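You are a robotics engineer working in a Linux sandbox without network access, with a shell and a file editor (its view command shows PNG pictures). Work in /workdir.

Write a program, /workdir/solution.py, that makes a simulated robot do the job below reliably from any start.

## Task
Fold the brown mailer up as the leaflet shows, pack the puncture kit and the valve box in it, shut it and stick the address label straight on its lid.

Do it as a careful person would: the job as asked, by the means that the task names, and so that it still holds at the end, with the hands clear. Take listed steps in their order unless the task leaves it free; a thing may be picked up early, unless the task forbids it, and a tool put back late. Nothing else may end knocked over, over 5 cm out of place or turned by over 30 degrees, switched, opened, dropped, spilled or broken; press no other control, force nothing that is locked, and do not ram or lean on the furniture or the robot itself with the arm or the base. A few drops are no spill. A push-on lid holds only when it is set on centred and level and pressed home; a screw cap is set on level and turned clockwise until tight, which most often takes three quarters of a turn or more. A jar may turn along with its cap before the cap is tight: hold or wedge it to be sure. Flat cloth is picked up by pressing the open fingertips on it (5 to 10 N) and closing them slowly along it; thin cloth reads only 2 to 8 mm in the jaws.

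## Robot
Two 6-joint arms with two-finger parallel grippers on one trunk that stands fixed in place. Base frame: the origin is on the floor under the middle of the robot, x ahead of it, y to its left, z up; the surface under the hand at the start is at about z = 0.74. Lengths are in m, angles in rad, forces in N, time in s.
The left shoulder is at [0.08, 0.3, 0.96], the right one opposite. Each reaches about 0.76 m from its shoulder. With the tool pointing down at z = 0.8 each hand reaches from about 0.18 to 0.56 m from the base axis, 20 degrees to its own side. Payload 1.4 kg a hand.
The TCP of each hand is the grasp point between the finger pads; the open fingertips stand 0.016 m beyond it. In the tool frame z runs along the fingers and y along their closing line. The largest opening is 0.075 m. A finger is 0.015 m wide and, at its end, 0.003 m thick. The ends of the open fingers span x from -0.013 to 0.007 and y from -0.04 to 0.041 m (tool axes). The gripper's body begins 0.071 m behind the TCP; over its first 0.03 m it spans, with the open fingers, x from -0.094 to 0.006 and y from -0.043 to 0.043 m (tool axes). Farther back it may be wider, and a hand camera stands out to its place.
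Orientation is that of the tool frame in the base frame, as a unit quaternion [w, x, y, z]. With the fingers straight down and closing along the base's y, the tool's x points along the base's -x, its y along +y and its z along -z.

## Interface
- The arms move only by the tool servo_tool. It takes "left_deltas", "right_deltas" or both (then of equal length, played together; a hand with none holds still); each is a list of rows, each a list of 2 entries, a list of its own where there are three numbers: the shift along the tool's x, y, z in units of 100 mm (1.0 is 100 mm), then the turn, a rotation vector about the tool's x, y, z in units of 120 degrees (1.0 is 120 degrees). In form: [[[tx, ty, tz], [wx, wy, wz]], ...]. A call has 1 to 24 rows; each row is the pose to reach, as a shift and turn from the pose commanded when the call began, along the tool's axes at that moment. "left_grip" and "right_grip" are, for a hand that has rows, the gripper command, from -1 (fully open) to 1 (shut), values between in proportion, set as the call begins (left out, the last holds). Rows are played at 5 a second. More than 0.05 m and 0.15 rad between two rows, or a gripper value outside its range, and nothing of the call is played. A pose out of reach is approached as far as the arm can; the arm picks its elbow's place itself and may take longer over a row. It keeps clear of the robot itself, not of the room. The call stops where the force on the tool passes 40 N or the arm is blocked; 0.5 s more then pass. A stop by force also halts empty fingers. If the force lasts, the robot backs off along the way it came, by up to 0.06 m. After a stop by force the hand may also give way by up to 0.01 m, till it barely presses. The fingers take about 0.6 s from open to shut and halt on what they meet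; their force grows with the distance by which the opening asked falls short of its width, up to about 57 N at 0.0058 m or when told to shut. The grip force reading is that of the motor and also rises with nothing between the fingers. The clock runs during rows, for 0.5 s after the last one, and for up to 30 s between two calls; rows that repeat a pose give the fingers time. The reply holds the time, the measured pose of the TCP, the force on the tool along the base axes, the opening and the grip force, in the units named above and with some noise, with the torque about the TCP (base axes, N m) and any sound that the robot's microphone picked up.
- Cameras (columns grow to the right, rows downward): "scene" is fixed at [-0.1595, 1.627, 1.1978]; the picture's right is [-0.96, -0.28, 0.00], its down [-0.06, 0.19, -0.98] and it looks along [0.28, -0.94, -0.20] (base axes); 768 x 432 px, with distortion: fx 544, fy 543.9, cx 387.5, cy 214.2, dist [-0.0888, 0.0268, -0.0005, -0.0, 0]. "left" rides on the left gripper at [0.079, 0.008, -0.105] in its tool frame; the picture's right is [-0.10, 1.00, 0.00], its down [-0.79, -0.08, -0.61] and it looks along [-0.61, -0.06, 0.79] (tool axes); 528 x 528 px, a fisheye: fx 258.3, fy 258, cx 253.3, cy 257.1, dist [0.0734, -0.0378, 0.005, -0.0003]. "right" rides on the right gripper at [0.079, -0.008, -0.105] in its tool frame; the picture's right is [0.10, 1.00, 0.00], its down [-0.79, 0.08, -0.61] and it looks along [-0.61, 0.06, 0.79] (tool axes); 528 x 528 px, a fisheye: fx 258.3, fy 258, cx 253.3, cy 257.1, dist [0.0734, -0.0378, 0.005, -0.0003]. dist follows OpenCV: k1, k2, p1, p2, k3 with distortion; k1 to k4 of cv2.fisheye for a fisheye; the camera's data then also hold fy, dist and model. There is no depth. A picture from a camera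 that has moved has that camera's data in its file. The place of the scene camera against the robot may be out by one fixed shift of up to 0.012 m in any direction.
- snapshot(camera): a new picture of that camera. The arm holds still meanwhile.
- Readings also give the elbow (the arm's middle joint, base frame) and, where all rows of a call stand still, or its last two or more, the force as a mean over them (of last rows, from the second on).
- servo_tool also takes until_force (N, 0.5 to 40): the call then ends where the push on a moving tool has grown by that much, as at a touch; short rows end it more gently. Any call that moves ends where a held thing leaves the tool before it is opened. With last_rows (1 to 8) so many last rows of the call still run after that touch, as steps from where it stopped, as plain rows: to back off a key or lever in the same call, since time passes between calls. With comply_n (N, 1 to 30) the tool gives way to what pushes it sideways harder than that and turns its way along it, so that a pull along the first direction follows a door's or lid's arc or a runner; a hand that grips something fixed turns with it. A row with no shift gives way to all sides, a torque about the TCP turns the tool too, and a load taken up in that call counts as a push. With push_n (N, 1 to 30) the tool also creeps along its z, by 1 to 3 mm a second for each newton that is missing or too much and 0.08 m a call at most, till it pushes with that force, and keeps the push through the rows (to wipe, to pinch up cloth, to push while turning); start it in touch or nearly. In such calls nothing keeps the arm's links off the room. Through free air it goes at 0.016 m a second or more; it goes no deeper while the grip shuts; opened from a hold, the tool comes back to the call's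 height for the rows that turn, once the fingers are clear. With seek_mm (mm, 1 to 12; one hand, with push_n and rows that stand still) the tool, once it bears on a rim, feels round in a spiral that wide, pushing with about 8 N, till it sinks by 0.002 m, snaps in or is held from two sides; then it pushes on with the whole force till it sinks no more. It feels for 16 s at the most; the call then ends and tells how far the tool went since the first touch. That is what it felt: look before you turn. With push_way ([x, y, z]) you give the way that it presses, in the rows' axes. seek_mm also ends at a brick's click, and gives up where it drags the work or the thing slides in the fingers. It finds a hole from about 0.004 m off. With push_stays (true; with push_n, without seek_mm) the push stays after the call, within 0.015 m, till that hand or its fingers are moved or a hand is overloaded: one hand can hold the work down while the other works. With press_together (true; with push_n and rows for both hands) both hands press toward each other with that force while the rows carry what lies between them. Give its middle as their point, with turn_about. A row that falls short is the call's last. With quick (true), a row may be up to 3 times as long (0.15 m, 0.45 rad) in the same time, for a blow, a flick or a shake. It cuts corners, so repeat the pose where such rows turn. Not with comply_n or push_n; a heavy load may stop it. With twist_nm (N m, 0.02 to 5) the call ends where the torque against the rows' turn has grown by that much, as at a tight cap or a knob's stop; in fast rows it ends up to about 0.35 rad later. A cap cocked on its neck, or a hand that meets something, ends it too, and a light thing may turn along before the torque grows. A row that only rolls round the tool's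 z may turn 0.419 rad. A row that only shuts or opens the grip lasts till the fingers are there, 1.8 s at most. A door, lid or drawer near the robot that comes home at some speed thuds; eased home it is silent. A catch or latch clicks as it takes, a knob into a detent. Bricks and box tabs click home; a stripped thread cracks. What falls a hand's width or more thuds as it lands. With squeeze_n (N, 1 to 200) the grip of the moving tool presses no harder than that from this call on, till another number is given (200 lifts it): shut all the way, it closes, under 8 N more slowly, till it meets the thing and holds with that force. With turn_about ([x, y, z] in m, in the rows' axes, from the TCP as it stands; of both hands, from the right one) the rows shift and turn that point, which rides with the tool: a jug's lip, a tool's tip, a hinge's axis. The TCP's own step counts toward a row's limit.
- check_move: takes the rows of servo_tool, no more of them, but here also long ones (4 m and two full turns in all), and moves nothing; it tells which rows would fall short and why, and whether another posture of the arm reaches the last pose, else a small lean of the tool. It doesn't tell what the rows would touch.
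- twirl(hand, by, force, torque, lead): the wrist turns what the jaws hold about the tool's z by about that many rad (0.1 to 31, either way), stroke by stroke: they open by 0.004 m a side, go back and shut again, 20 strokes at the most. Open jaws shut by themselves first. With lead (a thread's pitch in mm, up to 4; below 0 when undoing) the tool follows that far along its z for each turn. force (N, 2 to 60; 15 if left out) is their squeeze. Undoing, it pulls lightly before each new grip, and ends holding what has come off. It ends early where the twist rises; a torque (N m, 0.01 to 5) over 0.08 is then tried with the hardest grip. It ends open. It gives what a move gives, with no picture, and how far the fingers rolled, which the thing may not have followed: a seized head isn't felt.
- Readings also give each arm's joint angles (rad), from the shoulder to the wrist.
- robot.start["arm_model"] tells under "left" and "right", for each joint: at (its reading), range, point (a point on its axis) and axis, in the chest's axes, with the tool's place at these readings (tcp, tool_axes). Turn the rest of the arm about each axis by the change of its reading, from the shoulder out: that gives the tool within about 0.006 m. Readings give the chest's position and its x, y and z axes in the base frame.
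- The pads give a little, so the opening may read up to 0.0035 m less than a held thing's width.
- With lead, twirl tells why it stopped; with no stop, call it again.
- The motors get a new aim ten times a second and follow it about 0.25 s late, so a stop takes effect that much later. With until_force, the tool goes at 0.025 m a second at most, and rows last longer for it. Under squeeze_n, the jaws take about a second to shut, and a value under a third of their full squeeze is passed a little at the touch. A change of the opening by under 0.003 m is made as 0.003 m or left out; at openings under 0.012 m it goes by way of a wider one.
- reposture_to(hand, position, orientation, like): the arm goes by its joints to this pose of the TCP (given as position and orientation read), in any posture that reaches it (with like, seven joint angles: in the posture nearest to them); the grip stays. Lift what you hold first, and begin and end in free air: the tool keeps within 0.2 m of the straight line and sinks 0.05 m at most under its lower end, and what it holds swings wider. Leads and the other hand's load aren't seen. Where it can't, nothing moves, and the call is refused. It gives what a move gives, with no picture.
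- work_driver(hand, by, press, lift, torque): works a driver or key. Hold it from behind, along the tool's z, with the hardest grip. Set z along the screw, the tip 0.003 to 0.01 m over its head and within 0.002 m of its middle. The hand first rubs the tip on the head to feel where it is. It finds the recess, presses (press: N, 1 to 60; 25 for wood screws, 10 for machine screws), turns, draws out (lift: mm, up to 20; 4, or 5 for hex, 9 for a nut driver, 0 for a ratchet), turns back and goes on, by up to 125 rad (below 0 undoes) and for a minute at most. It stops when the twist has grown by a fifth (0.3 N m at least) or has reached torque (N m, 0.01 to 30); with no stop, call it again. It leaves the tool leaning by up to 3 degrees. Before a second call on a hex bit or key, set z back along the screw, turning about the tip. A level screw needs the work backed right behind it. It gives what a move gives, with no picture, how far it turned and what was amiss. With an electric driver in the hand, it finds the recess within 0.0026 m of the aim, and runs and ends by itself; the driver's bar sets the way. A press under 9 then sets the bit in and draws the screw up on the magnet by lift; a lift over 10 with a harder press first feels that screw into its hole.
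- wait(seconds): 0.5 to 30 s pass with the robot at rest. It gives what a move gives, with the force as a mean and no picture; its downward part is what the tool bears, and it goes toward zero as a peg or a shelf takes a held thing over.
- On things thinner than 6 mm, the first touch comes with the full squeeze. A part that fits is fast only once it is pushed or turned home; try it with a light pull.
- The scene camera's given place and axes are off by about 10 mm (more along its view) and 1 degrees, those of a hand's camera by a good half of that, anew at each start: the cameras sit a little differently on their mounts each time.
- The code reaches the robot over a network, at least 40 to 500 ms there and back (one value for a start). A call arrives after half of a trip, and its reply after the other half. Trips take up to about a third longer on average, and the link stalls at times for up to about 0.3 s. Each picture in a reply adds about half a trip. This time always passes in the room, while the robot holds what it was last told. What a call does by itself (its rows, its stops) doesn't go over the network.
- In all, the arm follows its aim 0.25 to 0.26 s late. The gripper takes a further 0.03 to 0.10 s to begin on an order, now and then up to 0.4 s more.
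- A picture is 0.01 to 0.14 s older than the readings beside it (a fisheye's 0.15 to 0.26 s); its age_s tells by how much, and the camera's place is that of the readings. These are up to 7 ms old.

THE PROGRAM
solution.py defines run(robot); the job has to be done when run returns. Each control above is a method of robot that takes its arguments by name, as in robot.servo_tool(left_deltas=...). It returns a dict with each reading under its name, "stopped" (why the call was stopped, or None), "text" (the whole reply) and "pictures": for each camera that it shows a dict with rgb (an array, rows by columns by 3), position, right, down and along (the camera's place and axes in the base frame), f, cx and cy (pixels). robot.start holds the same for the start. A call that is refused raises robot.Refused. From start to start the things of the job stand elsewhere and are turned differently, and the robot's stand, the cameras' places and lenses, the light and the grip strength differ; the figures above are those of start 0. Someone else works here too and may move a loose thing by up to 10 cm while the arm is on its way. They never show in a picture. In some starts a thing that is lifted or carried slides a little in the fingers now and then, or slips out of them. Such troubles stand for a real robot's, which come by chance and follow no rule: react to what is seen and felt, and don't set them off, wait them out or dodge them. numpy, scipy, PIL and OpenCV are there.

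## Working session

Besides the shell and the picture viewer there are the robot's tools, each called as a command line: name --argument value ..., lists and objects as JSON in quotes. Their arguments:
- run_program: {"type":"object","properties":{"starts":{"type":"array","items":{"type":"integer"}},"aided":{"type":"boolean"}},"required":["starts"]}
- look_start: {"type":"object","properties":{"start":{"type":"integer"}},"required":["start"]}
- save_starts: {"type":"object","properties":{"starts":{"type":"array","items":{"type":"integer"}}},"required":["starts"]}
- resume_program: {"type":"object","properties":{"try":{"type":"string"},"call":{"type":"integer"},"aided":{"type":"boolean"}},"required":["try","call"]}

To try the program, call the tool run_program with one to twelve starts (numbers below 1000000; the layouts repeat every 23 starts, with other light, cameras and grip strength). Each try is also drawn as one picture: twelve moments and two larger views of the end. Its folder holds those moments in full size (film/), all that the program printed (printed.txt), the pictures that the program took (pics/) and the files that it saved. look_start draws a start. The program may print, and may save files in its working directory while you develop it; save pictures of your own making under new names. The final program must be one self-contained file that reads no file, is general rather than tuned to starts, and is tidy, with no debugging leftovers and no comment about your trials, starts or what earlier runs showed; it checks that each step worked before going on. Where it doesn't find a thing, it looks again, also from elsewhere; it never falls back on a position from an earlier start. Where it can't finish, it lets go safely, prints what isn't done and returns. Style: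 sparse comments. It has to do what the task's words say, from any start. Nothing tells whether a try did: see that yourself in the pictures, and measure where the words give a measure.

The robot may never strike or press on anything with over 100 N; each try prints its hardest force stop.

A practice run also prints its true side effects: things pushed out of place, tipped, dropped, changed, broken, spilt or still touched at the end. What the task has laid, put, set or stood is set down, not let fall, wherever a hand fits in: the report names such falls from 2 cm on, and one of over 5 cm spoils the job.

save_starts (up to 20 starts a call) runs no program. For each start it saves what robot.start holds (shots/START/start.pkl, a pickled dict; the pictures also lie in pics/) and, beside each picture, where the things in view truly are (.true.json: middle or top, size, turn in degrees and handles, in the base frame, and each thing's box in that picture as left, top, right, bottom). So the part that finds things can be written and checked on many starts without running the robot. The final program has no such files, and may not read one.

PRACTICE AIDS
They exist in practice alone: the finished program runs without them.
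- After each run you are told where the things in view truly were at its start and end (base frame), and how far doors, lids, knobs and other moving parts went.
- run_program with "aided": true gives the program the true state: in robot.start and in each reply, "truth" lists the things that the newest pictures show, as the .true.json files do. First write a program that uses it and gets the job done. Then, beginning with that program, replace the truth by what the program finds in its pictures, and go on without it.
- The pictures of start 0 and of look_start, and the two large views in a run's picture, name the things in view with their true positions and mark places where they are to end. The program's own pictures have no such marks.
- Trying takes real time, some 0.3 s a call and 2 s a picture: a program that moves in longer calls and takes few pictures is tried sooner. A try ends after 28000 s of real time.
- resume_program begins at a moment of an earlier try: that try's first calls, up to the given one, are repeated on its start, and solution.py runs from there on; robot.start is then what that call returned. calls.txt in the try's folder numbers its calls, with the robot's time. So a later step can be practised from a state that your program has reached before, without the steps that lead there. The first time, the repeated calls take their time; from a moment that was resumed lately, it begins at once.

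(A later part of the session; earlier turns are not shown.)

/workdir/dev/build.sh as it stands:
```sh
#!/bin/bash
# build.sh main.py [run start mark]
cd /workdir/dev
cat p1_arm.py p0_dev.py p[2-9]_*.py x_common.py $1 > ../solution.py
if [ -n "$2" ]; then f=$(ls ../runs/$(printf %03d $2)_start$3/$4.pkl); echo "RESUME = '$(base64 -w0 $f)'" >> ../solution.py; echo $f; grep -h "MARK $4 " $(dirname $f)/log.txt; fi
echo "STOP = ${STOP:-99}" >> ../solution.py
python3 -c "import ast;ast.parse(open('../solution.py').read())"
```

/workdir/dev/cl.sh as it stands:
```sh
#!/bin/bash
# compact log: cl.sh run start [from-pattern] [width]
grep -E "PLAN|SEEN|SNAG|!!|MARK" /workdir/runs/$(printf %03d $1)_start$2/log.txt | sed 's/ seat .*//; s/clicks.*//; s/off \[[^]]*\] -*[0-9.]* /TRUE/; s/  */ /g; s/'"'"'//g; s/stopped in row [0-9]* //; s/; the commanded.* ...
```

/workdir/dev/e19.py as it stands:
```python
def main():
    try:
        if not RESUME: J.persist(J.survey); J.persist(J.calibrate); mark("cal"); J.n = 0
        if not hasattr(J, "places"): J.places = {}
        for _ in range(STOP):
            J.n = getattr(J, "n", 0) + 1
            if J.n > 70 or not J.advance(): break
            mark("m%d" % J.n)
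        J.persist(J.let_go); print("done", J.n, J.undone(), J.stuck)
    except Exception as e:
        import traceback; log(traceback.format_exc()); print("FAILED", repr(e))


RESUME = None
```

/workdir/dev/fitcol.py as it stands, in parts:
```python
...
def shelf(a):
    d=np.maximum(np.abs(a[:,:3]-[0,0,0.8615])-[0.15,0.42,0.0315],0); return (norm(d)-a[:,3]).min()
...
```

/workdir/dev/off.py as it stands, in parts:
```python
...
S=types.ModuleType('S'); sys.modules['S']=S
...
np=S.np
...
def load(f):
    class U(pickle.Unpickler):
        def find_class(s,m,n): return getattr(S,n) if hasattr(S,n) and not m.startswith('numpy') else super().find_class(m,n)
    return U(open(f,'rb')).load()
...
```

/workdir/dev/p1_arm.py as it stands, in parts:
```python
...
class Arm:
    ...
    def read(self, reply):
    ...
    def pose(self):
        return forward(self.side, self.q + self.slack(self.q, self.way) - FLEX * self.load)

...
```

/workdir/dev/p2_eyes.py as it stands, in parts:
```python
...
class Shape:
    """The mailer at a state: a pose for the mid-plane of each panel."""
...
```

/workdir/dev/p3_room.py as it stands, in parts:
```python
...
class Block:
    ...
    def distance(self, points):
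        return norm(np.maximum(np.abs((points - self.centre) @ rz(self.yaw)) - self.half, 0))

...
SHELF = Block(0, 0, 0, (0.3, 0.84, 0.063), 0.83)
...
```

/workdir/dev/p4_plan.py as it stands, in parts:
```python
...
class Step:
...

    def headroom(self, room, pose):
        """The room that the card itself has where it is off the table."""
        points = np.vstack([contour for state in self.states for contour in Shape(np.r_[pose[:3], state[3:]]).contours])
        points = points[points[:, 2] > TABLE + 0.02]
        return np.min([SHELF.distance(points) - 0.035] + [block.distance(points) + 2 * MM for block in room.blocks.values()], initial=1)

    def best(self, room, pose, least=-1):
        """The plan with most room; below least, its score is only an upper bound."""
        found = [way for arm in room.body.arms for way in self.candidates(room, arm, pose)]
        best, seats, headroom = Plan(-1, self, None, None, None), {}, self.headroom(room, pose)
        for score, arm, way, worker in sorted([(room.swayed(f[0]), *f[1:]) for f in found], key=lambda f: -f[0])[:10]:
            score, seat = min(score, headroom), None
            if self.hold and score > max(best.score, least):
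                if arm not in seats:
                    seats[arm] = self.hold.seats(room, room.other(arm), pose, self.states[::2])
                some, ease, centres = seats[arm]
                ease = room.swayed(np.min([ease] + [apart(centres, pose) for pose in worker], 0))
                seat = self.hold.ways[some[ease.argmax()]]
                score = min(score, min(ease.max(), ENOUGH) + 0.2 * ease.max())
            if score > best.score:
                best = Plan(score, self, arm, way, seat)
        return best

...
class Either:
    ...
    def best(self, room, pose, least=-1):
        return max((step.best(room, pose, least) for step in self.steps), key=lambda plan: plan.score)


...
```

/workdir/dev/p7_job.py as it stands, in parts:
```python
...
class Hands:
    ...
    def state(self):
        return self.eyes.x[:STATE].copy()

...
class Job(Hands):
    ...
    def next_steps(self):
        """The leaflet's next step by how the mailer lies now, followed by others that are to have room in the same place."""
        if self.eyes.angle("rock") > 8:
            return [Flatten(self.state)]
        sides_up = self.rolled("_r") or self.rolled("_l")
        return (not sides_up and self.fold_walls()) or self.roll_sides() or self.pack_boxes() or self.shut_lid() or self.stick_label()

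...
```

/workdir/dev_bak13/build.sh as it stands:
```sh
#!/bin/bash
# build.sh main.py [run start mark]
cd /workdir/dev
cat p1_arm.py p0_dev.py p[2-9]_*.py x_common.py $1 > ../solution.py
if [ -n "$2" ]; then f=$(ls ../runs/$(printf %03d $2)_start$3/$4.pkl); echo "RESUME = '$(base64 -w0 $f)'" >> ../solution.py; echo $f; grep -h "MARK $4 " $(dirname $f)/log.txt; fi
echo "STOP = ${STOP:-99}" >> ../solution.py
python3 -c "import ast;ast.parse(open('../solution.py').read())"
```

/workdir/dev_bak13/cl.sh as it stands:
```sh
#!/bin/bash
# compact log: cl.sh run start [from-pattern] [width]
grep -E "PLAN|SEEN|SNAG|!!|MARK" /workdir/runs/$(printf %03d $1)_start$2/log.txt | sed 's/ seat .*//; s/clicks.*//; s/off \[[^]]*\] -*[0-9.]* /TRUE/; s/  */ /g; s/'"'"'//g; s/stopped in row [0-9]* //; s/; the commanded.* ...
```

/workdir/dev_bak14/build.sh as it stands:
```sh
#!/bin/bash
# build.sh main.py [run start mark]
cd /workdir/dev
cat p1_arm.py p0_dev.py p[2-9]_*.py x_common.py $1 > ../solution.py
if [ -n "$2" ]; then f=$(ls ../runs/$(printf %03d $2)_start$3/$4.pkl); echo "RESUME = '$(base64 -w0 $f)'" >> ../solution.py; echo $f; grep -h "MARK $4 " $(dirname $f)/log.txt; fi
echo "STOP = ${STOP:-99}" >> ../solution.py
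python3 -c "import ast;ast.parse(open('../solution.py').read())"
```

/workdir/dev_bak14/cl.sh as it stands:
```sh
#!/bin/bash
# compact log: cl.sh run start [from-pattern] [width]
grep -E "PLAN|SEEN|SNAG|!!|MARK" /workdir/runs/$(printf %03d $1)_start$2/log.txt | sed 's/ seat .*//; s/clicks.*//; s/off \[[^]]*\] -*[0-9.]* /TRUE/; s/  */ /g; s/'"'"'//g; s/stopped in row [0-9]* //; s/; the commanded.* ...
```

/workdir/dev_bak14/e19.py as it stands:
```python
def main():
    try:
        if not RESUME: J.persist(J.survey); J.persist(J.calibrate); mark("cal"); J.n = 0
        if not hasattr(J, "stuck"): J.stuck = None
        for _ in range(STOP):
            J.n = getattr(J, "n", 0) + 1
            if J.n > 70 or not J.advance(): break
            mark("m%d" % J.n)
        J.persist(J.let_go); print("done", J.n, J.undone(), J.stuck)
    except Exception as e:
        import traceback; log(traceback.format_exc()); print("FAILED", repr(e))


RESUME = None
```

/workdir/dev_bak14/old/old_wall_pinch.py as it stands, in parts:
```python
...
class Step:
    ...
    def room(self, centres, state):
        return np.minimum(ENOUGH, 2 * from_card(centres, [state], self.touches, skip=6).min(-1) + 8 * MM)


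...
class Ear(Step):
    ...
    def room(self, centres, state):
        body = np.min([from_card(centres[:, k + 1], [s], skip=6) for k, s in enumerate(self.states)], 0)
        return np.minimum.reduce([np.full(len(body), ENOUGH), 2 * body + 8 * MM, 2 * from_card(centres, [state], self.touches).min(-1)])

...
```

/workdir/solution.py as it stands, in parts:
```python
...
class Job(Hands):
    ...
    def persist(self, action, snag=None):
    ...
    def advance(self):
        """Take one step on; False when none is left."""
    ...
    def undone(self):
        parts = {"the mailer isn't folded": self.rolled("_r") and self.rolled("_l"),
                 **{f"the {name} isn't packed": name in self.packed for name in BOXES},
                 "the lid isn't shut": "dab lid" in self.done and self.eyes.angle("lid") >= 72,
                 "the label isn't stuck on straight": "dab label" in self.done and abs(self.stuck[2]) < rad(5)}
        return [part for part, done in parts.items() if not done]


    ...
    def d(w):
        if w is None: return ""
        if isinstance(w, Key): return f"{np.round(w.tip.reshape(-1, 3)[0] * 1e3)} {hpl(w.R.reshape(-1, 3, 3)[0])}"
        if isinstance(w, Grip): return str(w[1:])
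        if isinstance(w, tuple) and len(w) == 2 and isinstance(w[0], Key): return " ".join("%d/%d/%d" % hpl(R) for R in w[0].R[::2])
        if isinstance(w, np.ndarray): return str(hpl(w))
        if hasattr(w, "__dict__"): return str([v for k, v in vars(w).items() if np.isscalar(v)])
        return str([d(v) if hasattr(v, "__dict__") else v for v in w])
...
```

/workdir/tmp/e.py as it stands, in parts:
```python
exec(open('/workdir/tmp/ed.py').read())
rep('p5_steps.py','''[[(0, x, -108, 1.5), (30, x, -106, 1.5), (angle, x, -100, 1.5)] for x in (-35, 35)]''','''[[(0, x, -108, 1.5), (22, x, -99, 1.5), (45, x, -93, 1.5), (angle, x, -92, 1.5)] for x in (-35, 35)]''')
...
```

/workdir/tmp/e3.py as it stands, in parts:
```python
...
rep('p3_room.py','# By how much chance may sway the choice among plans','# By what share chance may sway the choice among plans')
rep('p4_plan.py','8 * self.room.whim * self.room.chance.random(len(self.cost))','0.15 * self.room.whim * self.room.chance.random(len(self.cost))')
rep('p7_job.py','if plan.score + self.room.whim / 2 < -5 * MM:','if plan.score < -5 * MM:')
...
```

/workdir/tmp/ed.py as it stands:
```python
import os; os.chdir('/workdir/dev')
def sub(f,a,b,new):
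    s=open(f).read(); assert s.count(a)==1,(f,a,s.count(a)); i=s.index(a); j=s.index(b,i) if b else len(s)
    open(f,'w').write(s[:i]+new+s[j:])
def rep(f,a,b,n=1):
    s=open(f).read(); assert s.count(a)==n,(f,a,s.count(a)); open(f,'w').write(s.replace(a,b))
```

```bash
cd /workdir/dev; cat > /workdir/tmp/t32.py <<'EOF'
exec(open('/workdir/dev/off.py').read())
for s,m in ((23,1),(23,3),(23,4),(23,29),(23,32),(25,1),(25,3),(30,3),(30,4),(30,5)):
    J=load(f'/workdir/runs/082_start{s}/m{m}.pkl')[1]; S.J,S.B,S.E=J,J.body,J.eyes
    for st in J.next_steps():
        if isinstance(st,S.Label): st.states=[st.state]
        pts=np.vstack([c for x in st.states for c in S.Shape(np.r_[J.state[:3],x[3:]]).contours]); pts=pts[pts[:,2]>S.TABLE+0.02]
        if not len(pts): continue
        o={n:(round(b.distance(pts).min()*1e3),np.round(pts[b.distance(pts).argmin()]*1e3).tolist()) for n,b in [('shelf',S.SHELF),*J.room.blocks.items()] if b.distance(pts).min()<0.022+0.035*(n=='shelf')}
        print(s,m,st.title,np.round(J.state[:3]*(1e3,1e3,57.3)),o)
EOF
timeout 500 python3 /workdir/tmp/t32.py; ./cl.sh 82 23 | head -20 | cut -c1-200
```

```text
23 1 tilt back [ 348.   95. -105.] {'feeder': (19, [355.0, -112.0, 765.0])}
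23 1 front front [ 348.   95. -105.] {'feeder': (0, [404.0, -61.0, 764.0])}
23 1 back back [ 348.   95. -105.] {'shelf': (50, [200.0, 82.0, 835.0]), 'feeder': (0, [404.0, -61.0, 764.0])}
23 3 tilt back [350. 136. -85.] {'feeder': (0, [393.0, -60.0, 767.0])}
23 3 front front [350. 136. -85.] {}
23 3 back back [350. 136. -85.] {'shelf': (56, [206.0, 174.0, 835.0])}
23 4 tilt back [360. 140. -72.] {'feeder': (0, [391.0, -59.0, 779.0])}
23 4 front front [360. 140. -72.] {}
23 4 back back [360. 140. -72.] {}
23 29 crease tuck [ 403.   68. -120.] {'feeder': (14, [415.0, -36.0, 797.0])}
23 32 dab lid [389.  52. -97.] {'feeder': (12, [399.0, -34.0, 797.0])}
25 1 tilt back [437. 109. -68.] {'feeder': (10, [401.0, -53.0, 781.0])}
25 1 front front [437. 109. -68.] {'feeder': (9, [401.0, -53.0, 761.0])}
25 1 back back [437. 109. -68.] {}
25 3 front front [433. 109. -68.] {'feeder': (5, [396.0, -53.0, 762.0])}
30 3 tilt back [490.  42.  39.] {'feeder': (3, [365.0, -120.0, 789.0])}
30 3 front front [490.  42.  39.] {}
30 3 back back [490.  42.  39.] {}
30 4 tilt back [489.  41.  39.] {'feeder': (2, [366.0, -121.0, 788.0])}
30 4 front front [489.  41.  39.] {}
30 4 back back [489.  41.  39.] {}
30 5 flatten rock [491.  41.  39.] {'feeder': (5, [370.0, -125.0, 775.0])}
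cal@31 aside puncture kit 5 aside puncture kit 5 |SNAG Moved puncture kit =>  0.99 [ 348.4 94.7 -104.7] {} TRUE{} 
m1@62 aside valve box 1 =>  0.98 [ 348.9 94.5 -104.7] {} TRUE{} 
m2@87 Slide 24.6  =>  0.99 [350. 135.6 -85.3] {} TRUE{} 
m3@107 Slide 22.8  =>  0.99 [360.2 139.9 -72.5] {} TRUE{} 
m4@131 Slide 26.3  =>  0.98 [377.2 160.1 -51.9] {} TRUE{} 
m5@154 Prise front 25.2 l =>  0.96 [377. 158.9 -51.7] {front: 7} TRUE{} 
m6@170 Tilt back 22.2 r =>  0.98 [376.8 157.1 -51.7] {back: 30, rock: 32} TRUE{} 
m7@202 Flatten rock 28.8 l =>  0.91 [375.1 158. -51.9] {back: 33, rock: 0} TRUE{} 
m8@215 Front front 20.9 r =>  0.94 [376.7 156.4 -51.3] {front: 80} TRUE{} 
m9@248 Back back 11.3 l =>  0.97 [377. 157.5 -51.8] {front: 73, back: 98, back_ear_r: -40, back_ear_l: -39} TRUE{} 
m10@279 Carry 30.0  =>  0.86 [388.7 175.9 -89.8] {back: 95} TRUE{} 
m11@297 Ear front_ear_l 19.6 l =>  0.96 [389.3 176.7 -89.6] {front: 70, front_ear_l: 92} TRUE{} 
m12@326 Ear front_ear_r 14.1 r =>  0.93 [389.3 175.3 -89.7] {front_ear_r: 94} TRUE{} 
m13@357 Ear back_ear_l 19.0 l =>  0.96 [390. 176.3 -89.8] {back: 90, back_ear_l: 91} TRUE{} 
m14@388 Ear back_ear_r 16.1 r =>  0.89 [389. 176. -89.7] {back: 85, back_ear_r: 89} TRUE{} 
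m15@418 aside puncture kit 9 =>  0.94 [390.7 175.2 -89.9] {front_ear_r: 97, back_ear_r: 91} TRUE{front_ear_r: (97, 94), back_ear_r: (91, 88), top_r: (-2, 0)} 
m16@447 Carry 30.0  =>  0.93 [387.6 279.4 -75.3] {front_ear_r: 94, back_ear_r: 89} TRUE{top_r: (-3, 0)} 
m17@464 Roll inner_r 14.2 r | !! None [heard: click, click] =>  0.89 [386.2 280.4 -75. ] {front: 90, back: 90, front_ear_r: 90, outer_r: 90, top_r: 90, inner_r: 90, back_ear_l: 91} TRUE{lid: (-3, 0), 
m18@515 Seat top_r 26.1 l =>  0.95 [387.7 280.4 -74.6] {back_ear_l: 89} TRUE{top_r: (90, 93), inner_r: (90, 86)} 
m19@528 Carry 30.0  =>  0.95 [419.2 161.2 -90. ] {} TRUE{top_r: (90, 93), inner_r: (90, 86)} 
```

```bash
cd /workdir/dev; cat > /workdir/tmp/e1.py <<'EOF'
exec(open('/workdir/tmp/ed.py').read())
sub('p4_plan.py','''    def headroom(self, room, pose):''','''    def best(self, room, pose, least=-1):
        """The plan with most''','''    def headroom(self, pose):
        """The room that the card itself has to swing in under the robot's shelf."""
        points = np.vstack([contour for state in self.states for contour in Shape(np.r_[pose[:3], state[3:]]).contours])
        return SHELF.distance(points).min() - 0.035

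''')
rep('p4_plan.py','self.headroom(room, pose)','self.headroom(pose)')
EOF
python3 /workdir/tmp/e1.py; ./build.sh e19.py; cat p1_arm.py; cat p0_dev.py
```

```text
"""Fold the mailer, pack it, shut it and label it."""
import re
from collections import Counter, namedtuple
from contextlib import suppress
from copy import copy
from functools import cached_property, partial
from heapq import heappop, heappush
from itertools import product

import cv2
import numpy as np
from scipy.ndimage import map_coordinates
from scipy.optimize import minimize
from scipy.sparse import coo_matrix
from scipy.sparse.csgraph import dijkstra
from scipy.spatial.transform import Rotation

MM = 1e-3
TABLE = 0.74
HANDS = ("left", "right")
UP = np.array([0.0, 0.0, 1.0])
DOWN = np.diag([-1.0, 1.0, -1.0])
SLACK = np.zeros((2, 3))


class Snag(Exception):
    """A move didn't go as planned."""


class Moved(Snag):
    """A thing is no longer where the plan had it."""


class Missing(Snag):
    """A thing has to be looked for."""


class GiveUp(Exception):
    """The job can't be finished."""


def vec(*a):
    return np.array(a, float)


def norm(v):
    return np.linalg.norm(v, axis=-1)


def unit(v):
    return v / np.maximum(norm(v), 1e-12)[..., None]


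def about(k, angle):
    """Rotation matrices about axis k, for one angle or an array of them."""
    i, j = (k + 1) % 3, (k + 2) % 3
    R = np.zeros(np.shape(angle) + (3, 3))
    R[..., k, k] = 1
    R[..., i, i] = R[..., j, j] = np.cos(angle)
    R[..., j, i] = np.sin(angle)
    R[..., i, j] = -R[..., j, i]
    return R


rx, ry, rz = (partial(about, k) for k in range(3))


def apply(R, v):
    return (R @ v[..., None])[..., 0]


def rot(w):
    return cv2.Rodrigues(np.asarray(w, float))[0]


def rotvec(R):
    return Rotation.from_matrix(R).as_rotvec()


rad, deg = np.radians, np.degrees


def polar(angle):
    return vec(np.cos(rad(angle)), np.sin(rad(angle)))


def wrench(force, at=(0, 0, 0)):
    """A force, and its torque about the point from which at is measured."""
    return np.array([force, np.cross(at, force)], float)


def tool(heading=0.0, pitch=0.0, lean=0.0):
    """Fingers down, the gripper's bulge toward heading; pitch swings the fingertips that way, lean to its left."""
    return rz(rad(heading)) @ rx(rad(lean)) @ ry(-rad(pitch)) @ DOWN


# ---------------------------------------------------------------- arms

UPPER, FORE, BEND, WRIST = 0.264, 0.25224, 0.24017, 0.0739
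TIP = vec(0, 0, 0.016)
HAND = vec(0.044, 0, 0.1666) + TIP
LOW = vec(-2.58, -1.535, 0.035, -1.535, 0.035, -2.059)
HIGH = vec(3.02, 2.059, 3.054, 1.535, 3.106, 2.059)
STIFFNESS = vec(80, 80, 80, 14, 20, 10)
# The give beyond the motors, which the readings don't show.
FLEX = vec(1.3, 1.3, 2, 13, 15, 10) * 1e-3
FRICTION = vec(4.2, 12, 10, 6.5, 5.5, 6) * 1e-3
# Per arm: joint offsets, sag, backlash, camera shift, camera turn.
CAL_MEAN = np.r_[np.zeros(6), FLEX, 3e-3, 1e-3, 1e-3, 3e-3, 2e-3, 7e-3, np.zeros(6)]
CAL_SD = np.r_[[0.03] * 6, 1e-5, 1e-3, 2e-3, 8e-3, 0.01, 6e-3, [2e-3] * 5, 3e-3, [3.5e-3] * 3, [7e-3] * 3]


def foot(side):
    return vec(0.06, 0.3 * side, 0.96)


def chain(side, q):
    """A point on each joint's axis, the axes, and the tool's orientation; side is 1 (left) or -1 (right)."""
    Z = rz(-side * q[..., 0])
    shoulder = foot(side) + 0.02 * Z[..., 0]
    elbow = shoulder + UPPER * (Z @ ry(q[..., 1]))[..., 2]
    knuckle = elbow + FORE * (Z @ ry(q[..., 1] + q[..., 2] - BEND))[..., 2]
    A = Z @ ry(q[..., 1] + q[..., 2] + q[..., 3])
    wrist = knuckle + WRIST * A[..., 2]
    R = A @ rx(-side * (q[..., 4] - np.pi / 2)) @ rz(-side * q[..., 5])
    points = np.stack([shoulder - 0.02 * Z[..., 0], shoulder, elbow, knuckle, wrist, wrist], -2)
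    return points, np.stack([-side * Z[..., 2], Z[..., 1], Z[..., 1], Z[..., 1], -side * A[..., 0], -side * R[..., 2]], -2), R


def forward(side, q):
    """Fingertip pose for joint angles q."""
    points, _, R = chain(side, q)
    return points[..., 5, :] + R @ HAND, R


def inverse(side, tip, R):
    """Joint angles for a fingertip pose; the elbow is left straight where it is out of reach."""
    w = tip - R @ HAND - foot(side)
    heading = np.arctan2(w[..., 1], w[..., 0])
    B = rz(-heading) @ R
    c = np.arctan2(B[..., 0, 2], B[..., 2, 2]) % (2 * np.pi)
    C = ry(-c) @ B
    r, z = norm(w[..., :2]) - 0.02 - WRIST * np.sin(c), w[..., 2] - WRIST * np.cos(c)
    e = np.arccos(np.clip((r * r + z * z - UPPER ** 2 - FORE ** 2) / (2 * UPPER * FORE), -1, 1))
    a = np.arctan2(r, z) - np.arctan2(FORE * np.sin(e), UPPER + FORE * np.cos(e))
    return np.stack([-side * heading, a, e + BEND, c - a - e - BEND,
                     np.pi / 2 - side * np.arctan2(-C[..., 1, 2], C[..., 2, 2]),
                     -side * np.arctan2(-C[..., 0, 1], C[..., 0, 0])], -1)


def leeway(q):
    """How far the joints are from their stops and the elbow from straight, in rad."""
    return np.minimum(np.minimum(q - LOW, HIGH - q).min(-1), (q[..., 2] - BEND) / 4 - 0.02)


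def joint_axes(side, q):
    return chain(side, q)[:2]


def jacobian(side, q, point):
    points, axes = joint_axes(side, q)
    return np.cross(axes, point - points).T


def joint_loads(side, q, push):
    points, axes, R = chain(side, q)
    lever = (points[..., 5, :] + R @ HAND)[..., None, :] - points
    return (axes * (np.cross(lever, push[..., :1, :]) + push[..., 1:, :])).sum(-1)


def gravity_torque(side, q):
    points, axes = joint_axes(side, q)
    tip, R = forward(side, q)
    centres = [(points[k] + points[k + 1]) / 2 for k in (1, 2, 3)] + [points[4], tip + R @ vec(-0.044, 0, -0.126)]
    torque = np.zeros(6)
    for k, (mass, centre) in enumerate(zip((1.47, 0.98, 0.47, 0.4, 0.8), centres)):
        torque[:k + 2] += 9.81 * mass * np.cross(axes, centre - points)[:k + 2, 2]
    return torque


class Arm:
    def __init__(self, name, start):
        self.name, self.side = name, 1 if name == "left" else -1
        self.cal = CAL_MEAN.copy()
        self.way = np.zeros(6)
        self.bias = np.zeros(6)
        self.lead = np.zeros(6)
        self.push, self.load = SLACK, np.zeros(6)
        self.grip, self.adrift = -1.0, False
        # Points of what the hand carries, in its axes, and the pose at which it took that up.
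        self.cargo = self.taken = None
        model, picture = start["arm_model"][name], start["pictures"][name]
        R = Rotation.from_matrix(np.array(model["tool_axes"]).T).as_matrix()
        tip = np.array(model["tcp"]) + vec(0, 0, 0.96) + R @ TIP
        self.command = tip, R
        self.q = inverse(self.side, tip, R)
        self.aim = self.command
        view = View(picture)
        self.mount = R.T @ (view.p - tip), R.T @ view.R
        self.read(start)

    def read(self, reply):
        q = np.array(reply[self.name + "_joint angles"])[[0, 1, 3, 4, 5, 6]]
        tip, R = forward(self.side, q)
        tcp = tip - R @ TIP
        J = jacobian(self.side, q, tcp)
        q = q + J.T @ np.linalg.solve(J @ J.T + 0.02 * np.eye(3), np.array(reply[self.name + "_position"]) - tcp)
        step = q - self.q
        self.way = np.clip(self.way + np.where(np.abs(step) > 0.0015, step / 0.005, 0), -1, 1)
        self.q = q
        self.gap, self.squeeze = reply[self.name + "_finger_gap"], reply[self.name + "_grasp_force"]
        self.force = np.array(reply[self.name + "_force"])  # DEV

    def slack(self, q, way, cal=None):
        """True joint angles less those read."""
        cal = self.cal if cal is None else cal
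        return cal[:6] - cal[6:12] * gravity_torque(self.side, q) - cal[12:18] * way

    @property
    def pose(self):
        return forward(self.side, self.q + self.slack(self.q, self.way) - FLEX * self.load)

    @property
    def tip(self):
        return self.pose[0]

    def joints_for(self, tip, R):
        q = inverse(self.side, tip, R)
        if leeway(q) < -0.019:
            raise Snag(f"the {self.name} hand can't reach {np.round(tip, 3)}")
        return q - self.slack(q, 0)

    def commands(self, poses, pushes):
        """Commanded poses that make the soft, sticky joints follow the given true poses."""
        wanted = [self.joints_for(*self.aim)] + [self.joints_for(*pose) for pose in poses]
        out = []
        for k, (pose, push) in enumerate(zip(poses, pushes), 1):
            self.lead = np.clip(self.lead + (wanted[k] - wanted[k - 1]) / 0.001, -1, 1)
            self.load = joint_loads(self.side, wanted[k], push)
            q = wanted[k] + self.lead * (0.9 * FRICTION + self.cal[12:18]) + self.bias + self.load * (1 / STIFFNESS + FLEX)
            out.append(np.clip(q, LOW + 0.004, HIGH - 0.004))
        self.aim, self.push = poses[-1], pushes[-1]
        return [forward(self.side, q) for q in out]

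    def rows(self, commands):
        tip0, R0 = self.command
        tcp0 = tip0 - R0 @ TIP
        return [[list(R0.T @ (tip - R @ TIP - tcp0) / 0.1), list(rotvec(R0.T @ R) / rad(120))] for tip, R in commands]

    def relax(self):
        """Aim at where the hand is."""
        self.push, self.load, self.lead = SLACK, np.zeros(6), np.zeros(6)
        self.aim = self.pose

    def lose_command(self):
        """After a call that was cut short, the command lies about where the arm is."""
        self.command, self.adrift = forward(self.side, self.q), True

    def shortfall(self, way):
        """The further force along way that would bring the fingertip to its aim."""
        give = ((jacobian(self.side, self.q, self.aim[0]).T @ way) ** 2 / STIFFNESS).sum()
        return (self.aim[0] - self.tip) @ way / give

    def miss(self):
        """Joint angles still to go to the aim."""
        return self.joints_for(*self.aim) + self.cal[12:18] * self.way - self.q


def resample(tracks, speed, rest=1):
    """Equal-length tracks of (tip, R, push) waypoints, cut into rows that ease in and out."""
    spans = np.full(len(tracks[0]) - 1, 1e-3)
    for track in tracks:
        for k, (a, b) in enumerate(zip(track, track[1:])):
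            spans[k] = max(spans[k], norm(b[0] - a[0]) / (speed / 5), norm(rotvec(a[1].T @ b[1])) / min(speed + 0.03, 0.11),
                           norm(b[2] - a[2]) @ vec(0.4, 5))
    marks = np.r_[0, np.cumsum(spans)]
    ramp = min(speed / 0.03, marks[-1] ** 0.5)
    count = int(np.ceil(marks[-1] + ramp))
    pace = np.minimum(1, np.minimum(np.arange(count) + 1, count - np.arange(count)) / (ramp + 1))
    along = np.r_[np.cumsum(pace) / pace.sum() * marks[-1], [marks[-1]] * rest]
    out = []
    for track in tracks:
        rows = []
        for s in along:
            k = min(np.searchsorted(marks, s, side="right") - 1, len(spans) - 1)
            t, a, b = (s - marks[k]) / spans[k], track[k], track[k + 1]
            rows.append((a[0] + t * (b[0] - a[0]), a[1] @ rot(t * rotvec(a[1].T @ b[1])), a[2] + t * (b[2] - a[2])))
        out.append(rows)
    return out


class Body:
    """Both arms, moved in true fingertip poses."""

    def __init__(self, robot):
        self.robot = robot
        self.left, self.right = self.arms = [Arm(name, robot.start) for name in HANDS]
        self.reply, self.clicks, self.busy = robot.start, 0, []

    def take(self, reply):
        for arm in self.arms:
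            arm.read(reply)
        self.reply = self.hear(reply)

    def hear(self, reply):
        self.clicks += reply.get("text", "").count("click")
        return reply

    def play(self, paths, speed=0.12, grips=None, rest=1, **options):
        """paths: arm -> waypoints (tip, R[, push]); a push is the wrench that the fingertip is to exert."""
        arms = self.busy = list(paths)
        tracks = [[(*arm.aim, arm.push)] + [(w[0], w[1], w[2] if len(w) > 2 else SLACK) for w in paths[arm]]
                  for arm in arms]
        commands = {arm: arm.commands([r[:2] for r in rows], [r[2] for r in rows])
                    for arm, rows in zip(arms, resample(tracks, speed, rest))}
        for arm, grip in (grips or {}).items():
            arm.grip = float(np.clip(grip, -1, 1))
        return self.send(commands, **options)

    def send(self, commands, again=3, **options):
        count = len(next(iter(commands.values())))
        for part in np.array_split(np.arange(count), -(-count // 24)):
            call = dict(options)
            for arm, poses in commands.items():
                call[arm.name + "_deltas"] = arm.rows([poses[k] for k in part])
                call[arm.name + "_grip"] = arm.grip
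                arm.command = poses[part[-1]]
            try:
                self.take(self.robot.servo_tool(**call))
                stopped = self.reply["stopped"] or "out of reach" * ("out of reach" in self.reply["text"])
            except self.robot.Refused as refusal:
                stopped = f"refused: {refusal}"
            trace(self, list(commands))  # DEV
            row = re.search(r"row (\d+).*left the tool", stopped)
            if row and again and all(arm.cargo is None for arm in self.arms):
                return self.send(self.rejoin(commands, part[min(int(row[1]), len(part)) - 1]), again - 1, **options)
            if stopped:
                for arm in self.arms if self.reply["stopped"] else commands:
                    arm.lose_command()
                    arm.relax()
                raise Snag(stopped)

    def rejoin(self, commands, row):
        """A stop has reset both arms' commands: the rows that lead back to them and go on from the given one."""
        rest = [commands[arm][row:] if arm in commands else [arm.command] for arm in self.arms]
        for arm in self.arms:
            arm.lose_command()
        back = resample([[(*arm.command, SLACK), (*rows[0], SLACK)] for arm, rows in zip(self.arms, rest)], 0.06, 0)
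        count = max(map(len, rest))
        return {arm: [row[:2] for row in lead] + (rows * count)[:count] for arm, lead, rows in zip(self.arms, back, rest)}

    def resync(self, arm):
        """In free air: make the robot's commanded pose the one that is reckoned with here."""
        tip, R = arm.command = forward(arm.side, arm.q)
        with suppress(self.robot.Refused):
            self.take(self.robot.reposture_to(hand=arm.name, position=list(tip - R @ TIP), like=self.reply[arm.name + "_joint angles"],
                                              orientation=list(np.roll(Rotation.from_matrix(R).as_quat(), 1))))
        arm.aim, arm.bias, arm.adrift = arm.pose, np.zeros(6), False

    def settle(self, *arms, within=2.5 * MM, tries=2):
        """In free air: nudge each joint on through its friction till the fingertip is at its aim."""
        for _ in range(tries):
            commands = {}
            for arm in arms:
                if norm(arm.tip - arm.aim[0]) < within:
                    continue
                miss = arm.miss()
                moving = np.abs(miss) > 0.0012
                onward = moving & (np.sign(miss) == np.sign(arm.lead))
                arm.bias = np.clip(arm.bias + np.where(onward, 0.8, 0.4 * moving) * miss, -0.012, 0.012)
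                arm.lead = np.where(moving, np.sign(miss), arm.lead)
                commands[arm] = arm.commands([arm.aim], [arm.push]) * 2
            if not commands:
                break
            self.send(commands)

    def rebase(self, arm, cal):
        """A new calibration; the aim is renamed so that the arm stays put."""
        q = arm.joints_for(*arm.aim)
        arm.cal = cal
        arm.aim = forward(arm.side, q + arm.slack(q, 0))


# DEV-ONLY helpers
import pickle, time, sys
FRESH = []
np.set_printoptions(precision=1, suppress=True, linewidth=220)
LOG = open("log.txt", "w")
REC = []
TRUTH = {}
CALLS = [0]
def log(*a): print(*a, file=LOG, flush=True)
def trace(body, arms):
    r = body.reply
    sh = E.shape if "E" in globals() else None
    for arm in arms:
        p, R = arm.pose
        RM = rz(E.x[2])
        log(CALLS[0], arm.name[0], RM.T @ (p - [E.x[0], E.x[1], TABLE]) * 1e3, "e", RM.T @ (p - arm.aim[0]) * 1e3, "F", np.round(RM.T @ arm.force), "g %.1f/%.0f" % (arm.gap * 1e3, r[arm.name + "_grasp_force"]), ("w" + str(deg(RM.T @ rotvec(R @ arm.aim[1].T)))) if norm(rotvec(R @ arm.aim[1].T)) > 0.025 else "", angles(r) if arm is arms[-1] else "")
        REC.append((CALLS[0], arm.name, inverse(arm.side, *arm.command), arm.q.copy(), arm.way.copy(), arm.lead.copy(), arm.push.copy(), arm.force.copy()))
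    extra = [l for l in r["text"].split("\n") if not l.startswith(("time_s", "left_", "right_", "chest", "left joints", "stops so far", "right joints", "head pan"))]
    if extra or r["stopped"]: log("   !!", r["stopped"], extra)
TNAME = {"front wall": "front", "back wall": "back", "lid": "lid", "tuck flap": "tuck"}
for s_, e_ in (("right", "_r"), ("left", "_l")):
    for a_, b_ in (("front ear", "front_ear"), ("back ear", "back_ear"), ("outer wall", "outer"), ("wall top", "top"), ("inner wall", "inner"), ("lid wing", "wing")): TNAME[s_ + " " + a_] = b_ + e_
LASTT = {}
def angles(r):
    out = []
    for t in r.get("truth") or []:
        if t["name"][13:] in TNAME:
            k, v = TNAME[t["name"][13:]], round(t["now"])
            fine = k[:3] in ("top", "inn") and LASTT.get("top" + k[-2:], 0) > 60 and v > 60
            if fine: v = t["now"]
            if abs(LASTT.get(k, 0) - v) >= (0.25 if fine else 1): out.append(f"{k}={v}"); LASTT[k] = v
        elif t["name"] in ("brown mailer", "puncture kit", "valve box", "address label"):
            v = (round(t["centre"][0] * 1e3), round(t["centre"][1] * 1e3), round(t["centre"][2] * 1e3), round(t["yaw"]), t["tilt"])
            if LASTT.get(t["name"]) != v: out.append(f"{t['name'].split()[-1]}={v}"); LASTT[t["name"]] = v
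    return " ".join(out)
class Spy:
    def __init__(s, robot):
        s.robot = robot; s.start = robot.start; s.Refused = robot.Refused; s.note(robot.start)
    def note(s, r):
        FRESH.clear()
        for t in r.get("truth") or []:
            k = TNAME.get(t["name"][13:], t["name"]) if t["name"].startswith("brown") else t["name"]; TRUTH[k] = t; FRESH.append(k)
    def __getattr__(s, name):
        def call(**kw):
            r = getattr(s.robot, name)(**kw); CALLS[0] += 1; s.note(r)
            if name == "snapshot":
                log(CALLS[0], "snap", kw["camera"], angles(r))
            return r
        return call
def true_pose():
    t = TRUTH["brown mailer"]; return vec(t["centre"][0], t["centre"][1], rad(t["yaw"]))
```

```bash
cd /workdir/dev; cat > final_main.py <<'EOF'


def run(robot):
    job = Job(robot)
    try:
        job.persist(job.survey)
        job.persist(job.calibrate)
        for _ in range(70):
            if not job.advance():
                break
    except Exception as reason:
        print("giving up:", repr(reason))
    with suppress(GiveUp):
        job.persist(job.let_go)
    for part in job.undone():
        print("not done:", part)
EOF
cat > final.sh <<'EOF'
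#!/bin/bash
cd /workdir/dev
cat p[1-9]_*.py final_main.py | grep -v '# DEV$' > ../solution.py
python3 - <<'PY'
import ast,builtins,collections
src=open('/workdir/solution.py').read(); t=ast.parse(src)
loads=collections.Counter(); defs=set(); attrs_set=set()
for n in ast.walk(t):
    if isinstance(n,ast.Name):
        if isinstance(n.ctx,ast.Load): loads[n.id]+=1
        else: defs.add(n.id)
    elif isinstance(n,ast.Attribute):
        if isinstance(n.ctx,ast.Load): loads[n.attr]+=1
        else: attrs_set.add(n.attr)
    elif isinstance(n,(ast.FunctionDef,ast.ClassDef)): defs.add(n.name)
    elif isinstance(n,ast.alias): defs.add((n.asname or n.name))
    elif isinstance(n,ast.arg): defs.add(n.arg)
    elif isinstance(n,ast.ExceptHandler) and n.name: defs.add(n.name)
print('unused',sorted(d for d in defs|attrs_set if not loads[d] and not d.startswith('_')))
print('undefined',sorted({n.id for n in ast.walk(t) if isinstance(n,ast.Name) and isinstance(n.ctx,ast.Load)}-defs-set(dir(builtins))))
for f in ast.walk(t):
    if isinstance(f,ast.FunctionDef):
        st={n.id for n in ast.walk(f) if isinstance(n,ast.Name) and isinstance(n.ctx,ast.Store)}
        ld={n.id for n in ast.walk(f) if isinstance(n,ast.Name) and isinstance(n.ctx,ast.Load)}
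        if st-ld-{'_'}: print('  unused local',f.name,st-ld-{'_'})
print(len(src.splitlines()),'lines, longest',max(map(len,src.splitlines())))
PY
EOF
chmod +x final.sh; ./final.sh; ./build.sh e19.py; cp -r /workdir/dev /workdir/dev_bak15
```

```text
unused []
undefined []
  unused local blank_poses {'score'}
2784 lines, longest 159
```

run_program --starts '[28,36,24,29,33,34,37,38,40,41,46,48]' --aided true

```text
start 28: the program ran to its end; ended at 2398 s after 977 calls; force stops 0; side effects: none; picture: runs/084_start28/film.png
truly, at the start (base frame, m): brown mailer middle [0.301, 0.09, 0.741], turned -167.0 degrees; puncture kit middle [0.268, 0.28, 0.748], turned 99.0 degrees; brown mailer inside top [0.302, 0.086, 0.743], turned -167.0 degrees; valve box middle [0.468, 0.365, 0.748], turned 43.0 degrees; address label middle [0.409, -0.286, 0.815], turned -63.0 degrees; brown mailer right back ear middle [0.217, -0.019, 0.741], turned to 0.0 degrees (shut 90.0, open 0.0); brown mailer back wall middle [0.321, 0.004, 0.741], turned to -0.0 degrees (shut 90.0, open 0.0); brown mailer front wall middle [0.281, 0.177, 0.741], turned to 0.0 degrees (shut 90.0, open 0.0); brown mailer right lid wing middle [0.252, -0.104, 0.741], turned to 0.0 degrees (shut 90.0, open 0.0); brown mailer left front ear middle [0.385, 0.2, 0.741], turned to -0.0 degrees (shut 90.0, open 0.0); brown mailer lid middle [0.341, -0.081, 0.741], turned to -0.0 degrees (shut 90.0, open 0.0); brown mailer right outer wall middle [0.193, 0.065, 0.741], turned to 0.0 degrees (shut 90.0, open 0.0); brown mailer right wall top middle [0.163, 0.058, 0.741], turned to -0.0 degrees (shut 90.0, open 0.0); brown mailer left outer wall middle [0.409, 0.116, 0.741], turned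 to 0.0 degrees (shut 90.0, open 0.0); brown mailer right inner wall middle [0.133, 0.051, 0.741], turned to -0.0 degrees (shut 90.0, open 0.0); brown mailer tuck flap middle [0.36, -0.163, 0.741], turned to -0.0 degrees (shut 90.0, open 0.0)
truly, at the end (base frame, m): brown mailer middle [0.377, 0.037, 0.741], turned -75.0 degrees; brown mailer inside top [0.381, 0.038, 0.743], turned -75.0 degrees; address label middle [0.389, 0.018, 0.796], turned -75.0 degrees; label feeder middle [0.432, -0.274, 0.777], turned -63.0 degrees; brown mailer left wall top middle [0.356, 0.115, 0.797], turned to 83.4 degrees (shut 90.0, open 0.0); brown mailer left outer wall middle [0.355, 0.118, 0.769], turned to 89.5 degrees (shut 90.0, open 0.0); brown mailer left front ear middle [0.323, 0.106, 0.768], turned to 89.5 degrees (shut 90.0, open 0.0); brown mailer left inner wall middle [0.357, 0.111, 0.77], turned to 95.8 degrees (shut 90.0, open 0.0); brown mailer left lid wing middle [0.358, 0.105, 0.774], turned to 94.7 degrees (shut 90.0, open 0.0); brown mailer lid middle [0.377, 0.037, 0.794], turned to 91.2 degrees (shut 90.0, open 0.0); brown mailer right front ear middle [0.364, -0.049, 0.768], turned to 89.5 degrees (shut 90.0, open 0.0); brown mailer right wall top middle [0.397, -0.041, 0.796], turned to 92.6 degrees (shut 90.0, open 0.0); brown mailer front wall middle [0.317, 0.021, 0.769], turned to 89.4 degrees (shut 90.0, open 0.0); brown mailer tuck flap middle [0.32, 0.022, 0.768], turned to 88.4 degrees (shut 90.0, open 0.0); brown mailer right outer wall middle [0.398, -0.044, 0.769], turned to 89.5 degrees (shut 90.0, open 0.0); brown mailer back wall middle [0.436, 0.052, 0.769], turned to 91.1 degrees (shut 90.0, open 0.0)
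truly, parts that move: brown mailer right back ear turns from 90 (shut) to 0 (open) degrees: 0 at the start, -41.8 to 152.9 on the way, 89.5 at the end; brown mailer back wall turns from 90 (shut) to 0 (open) degrees: -0 at the start, -0 to 151.5 on the way, 91.1 at the end; brown mailer front wall turns from 90 (shut) to 0 (open) degrees: 0 at the start, 0 to 137 on the way, 89.4 at the end; brown mailer right lid wing turns from 90 (shut) to 0 (open) degrees: 0 at the start, 0 to 157.2 on the way, 93.5 at the end; brown mailer left front ear turns from 90 (shut) to 0 (open) degrees: -0 at the start, -5.1 to 155.1 on the way, 89.5 at the end; brown mailer lid turns from 90 (shut) to 0 (open) degrees: -0 at the start, -2.3 to 91.5 on the way, 91.2 at the end; brown mailer right outer wall turns from 90 (shut) to 0 (open) degrees: 0 at the start, 0 to 90.5 on the way, 89.5 at the end; brown mailer right wall top turns from 90 (shut) to 0 (open) degrees: -0 at the start, -1.1 to 98.2 on the way, 92.6 at the end
done 36 [] [22.1  8.4 -0. ]

start 36: the program ran to its end; ended at 2159 s after 914 calls; force stops 0; side effects: none; picture: runs/084_start36/film.png
truly, at the start (base frame, m): brown mailer middle [0.39, -0.017, 0.741], turned -42.0 degrees; puncture kit middle [0.247, 0.293, 0.748], turned 168.0 degrees; brown mailer inside top [0.393, -0.014, 0.743], turned -42.0 degrees; valve box middle [0.396, 0.38, 0.748], turned 95.0 degrees; address label middle [0.316, -0.325, 0.815], turned -114.0 degrees; brown mailer left front ear middle [0.252, -0.011, 0.741], turned to -0.0 degrees (shut 90.0, open 0.0); brown mailer front wall middle [0.331, -0.083, 0.741], turned to 0.0 degrees (shut 90.0, open 0.0); brown mailer left inner wall middle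 [0.261, 0.097, 0.741], turned to 0.0 degrees (shut 90.0, open 0.0); brown mailer left back ear middle [0.368, 0.12, 0.741], turned to 0.0 degrees (shut 90.0, open 0.0); brown mailer left wall top middle [0.284, 0.077, 0.741], turned to 0.0 degrees (shut 90.0, open 0.0); brown mailer left outer wall middle [0.307, 0.057, 0.741], turned to 0.0 degrees (shut 90.0, open 0.0); brown mailer left lid wing middle [0.439, 0.178, 0.741], turned to 0.0 degrees (shut 90.0, open 0.0); brown mailer right front ear middle [0.412, -0.154, 0.741], turned to -0.0 degrees (shut 90.0, open 0.0); brown mailer back wall middle [0.449, 0.05, 0.741], turned to -0.0 degrees (shut 90.0, open 0.0); brown mailer right outer wall middle [0.473, -0.091, 0.741], turned to 0.0 degrees (shut 90.0, open 0.0); brown mailer lid middle [0.507, 0.115, 0.741], turned to -0.0 degrees (shut 90.0, open 0.0)
truly, at the end (base frame, m): brown mailer middle [0.384, 0.019, 0.741], turned -76.0 degrees; brown mailer inside top [0.388, 0.02, 0.743], turned -76.0 degrees; address label middle [0.391, -0.001, 0.796], turned -77.0 degrees; label feeder middle [0.34, -0.335, 0.777], turned -114.0 degrees; brown mailer left wall top middle [0.365, 0.097, 0.797], turned to 81.6 degrees (shut 90.0, open 0.0); brown mailer left outer wall middle [0.364, 0.1, 0.769], turned to 89.5 degrees (shut 90.0, open 0.0); brown mailer left inner wall middle [0.366, 0.093, 0.77], turned to 97.6 degrees (shut 90.0, open 0.0); brown mailer left lid wing middle [0.367, 0.087, 0.774], turned to 95.6 degrees (shut 90.0, open 0.0); brown mailer right wall top middle [0.403, -0.059, 0.796], turned to 92.6 degrees (shut 90.0, open 0.0); brown mailer right outer wall middle [0.403, -0.062, 0.769], turned to 89.5 degrees (shut 90.0, open 0.0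); brown mailer right inner wall middle [0.402, -0.055, 0.769], turned to 86.7 degrees (shut 90.0, open 0.0); brown mailer lid middle [0.384, 0.019, 0.794], turned to 91.2 degrees (shut 90.0, open 0.0); brown mailer right lid wing middle [0.4, -0.049, 0.774], turned to 96.8 degrees (shut 90.0, open 0.0); brown mailer front wall middle [0.324, 0.005, 0.769], turned to 89.4 degrees (shut 90.0, open 0.0); brown mailer tuck flap middle [0.327, 0.005, 0.768], turned to 88.4 degrees (shut 90.0, open 0.0); brown mailer back wall middle [0.443, 0.033, 0.769], turned to 91.0 degrees (shut 90.0, open 0.0)
truly, parts that move: brown mailer left front ear turns from 90 (shut) to 0 (open) degrees: -0 at the start, -6.2 to 153.5 on the way, 89.5 at the end; brown mailer front wall turns from 90 (shut) to 0 (open) degrees: 0 at the start, 0 to 137.6 on the way, 89.4 at the end; brown mailer left inner wall turns from 90 (shut) to 0 (open) degrees: 0 at the start, 0 to 107.7 on the way, 97.6 at the end; brown mailer left back ear turns from 90 (shut) to 0 (open) degrees: 0 at the start, -63.3 to 155.2 on the way, 90 at the end; brown mailer left wall top turns from 90 (shut) to 0 (open) degrees: 0 at the start, 0 to 99.4 on the way, 81.6 at the end; brown mailer left outer wall turns from 90 (shut) to 0 (open) degrees: 0 at the start, 0 to 90.5 on the way, 89.5 at the end; brown mailer left lid wing turns from 90 (shut) to 0 (open) degrees: 0 at the start, -0.2 to 161.6 on the way, 95.6 at the end; brown mailer right front ear turns from 90 (shut) to 0 (open) degrees: -0 at the start, -6.2 to 155.1 on the way, 89.5 at the end
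trying again: moved valve box
trying again: moved puncture kit
trying again: moved valve box
trying again: snag out of reach
done 34 [] [20.9  3.1 -0. ]

start 24: the program ran to its end; ended at 2577 s after 1044 calls; force stops 0; side effects: none; picture: runs/084_start24/film.png
truly, at the start (base frame, m): brown mailer middle [0.332, -0.006, 0.741], turned -65.0 degrees; puncture kit middle [0.219, 0.388, 0.748], turned 50.0 degrees; brown mailer inside top [0.336, -0.005, 0.743], turned -65.0 degrees; valve box middle [0.376, 0.34, 0.748], turned 1.0 degrees; address label middle [0.356, -0.282, 0.815], turned -78.0 degrees; brown mailer front wall middle [0.252, -0.044, 0.741], turned to 0.0 degrees (shut 90.0, open 0.0); brown mailer right front ear middle [0.299, -0.141, 0.741], turned to -0.0 degrees (shut 90.0, open 0.0); brown mailer left inner wall middle [0.259, 0.149, 0.741], turned to 0.0 degrees (shut 90.0, open 0.0); brown mailer left back ear middle [0.366, 0.128, 0.741], turned to 0.0 degrees (shut 90.0, open 0.0); brown mailer left wall top middle [0.272, 0.122, 0.741], turned to 0.0 degrees (shut 90.0, open 0.0); brown mailer right outer wall middle [0.38, -0.107, 0.741], turned to 0.0 degrees (shut 90.0, open 0.0); brown mailer left outer wall middle [0.285, 0.094, 0.741], turned to 0.0 degrees (shut 90.0, open 0.0); brown mailer right wall top middle [0.393, -0.135, 0.741], turned to 0.0 degrees (shut 90.0, open 0.0); brown mailer left lid wing middle [0.454, 0.153, 0.741], turned to 0.0 degrees (shut 90.0, open 0.0); brown mailer left front ear middle [0.207, 0.053, 0.741], turned to -0.0 degrees (shut 90.0, open 0.0); brown mailer right inner wall middle [0.406, -0.162, 0.741], turned to 0.0 degrees (shut 90.0, open 0.0)
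truly, at the end (base frame, m): brown mailer middle [0.387, 0.034, 0.741], turned -99.0 degrees; puncture kit middle [0.219, 0.388, 0.748], turned 50.0 degrees; brown mailer inside top [0.391, 0.033, 0.743], turned -99.0 degrees; valve box middle [0.362, 0.494, 0.748], turned 29.0 degrees; address label middle [0.356, -0.282, 0.815], turned -78.0 degrees; brown mailer left lid wing middle [0.485, 0.112, 0.856], turned to 0.3 degrees (shut 90.0, open 0.0); brown mailer tuck flap middle [0.489, 0.018, 0.936], turned to -1.5 degrees (shut 90.0, open 0.0); brown mailer lid middle [0.471, 0.021, 0.854], turned to -1.0 degrees (shut 90.0, open 0.0); brown mailer left front ear middle [0.361, 0.117, 0.771], turned to 92.2 degrees (shut 90.0, open 0.0); brown mailer left back ear middle [0.439, 0.108, 0.773], turned to 86.4 degrees (shut 90.0, open 0.0); brown mailer front wall middle [0.322, 0.043, 0.768], turned to 82.2 degrees (shut 90.0, open 0.0); brown mailer right lid wing middle [0.448, -0.066, 0.858], turned to 28.9 degrees (shut 90.0, open 0.0); brown mailer back wall middle [0.453, 0.024, 0.769], turned to 78.8 degrees (shut 90.0, open 0.0); brown mailer left outer wall middle [0.404, 0.143, 0.742], turned to 0.5 degrees (shut 90.0, open 0.0); brown mailer right inner wall middle [0.373, -0.058, 0.8], turned to 77.3 degrees (shut 90.0, open 0.0); brown mailer left wall top middle [0.408, 0.174, 0.742], turned to -0.0 degrees (shut 90.0, open 0.0)
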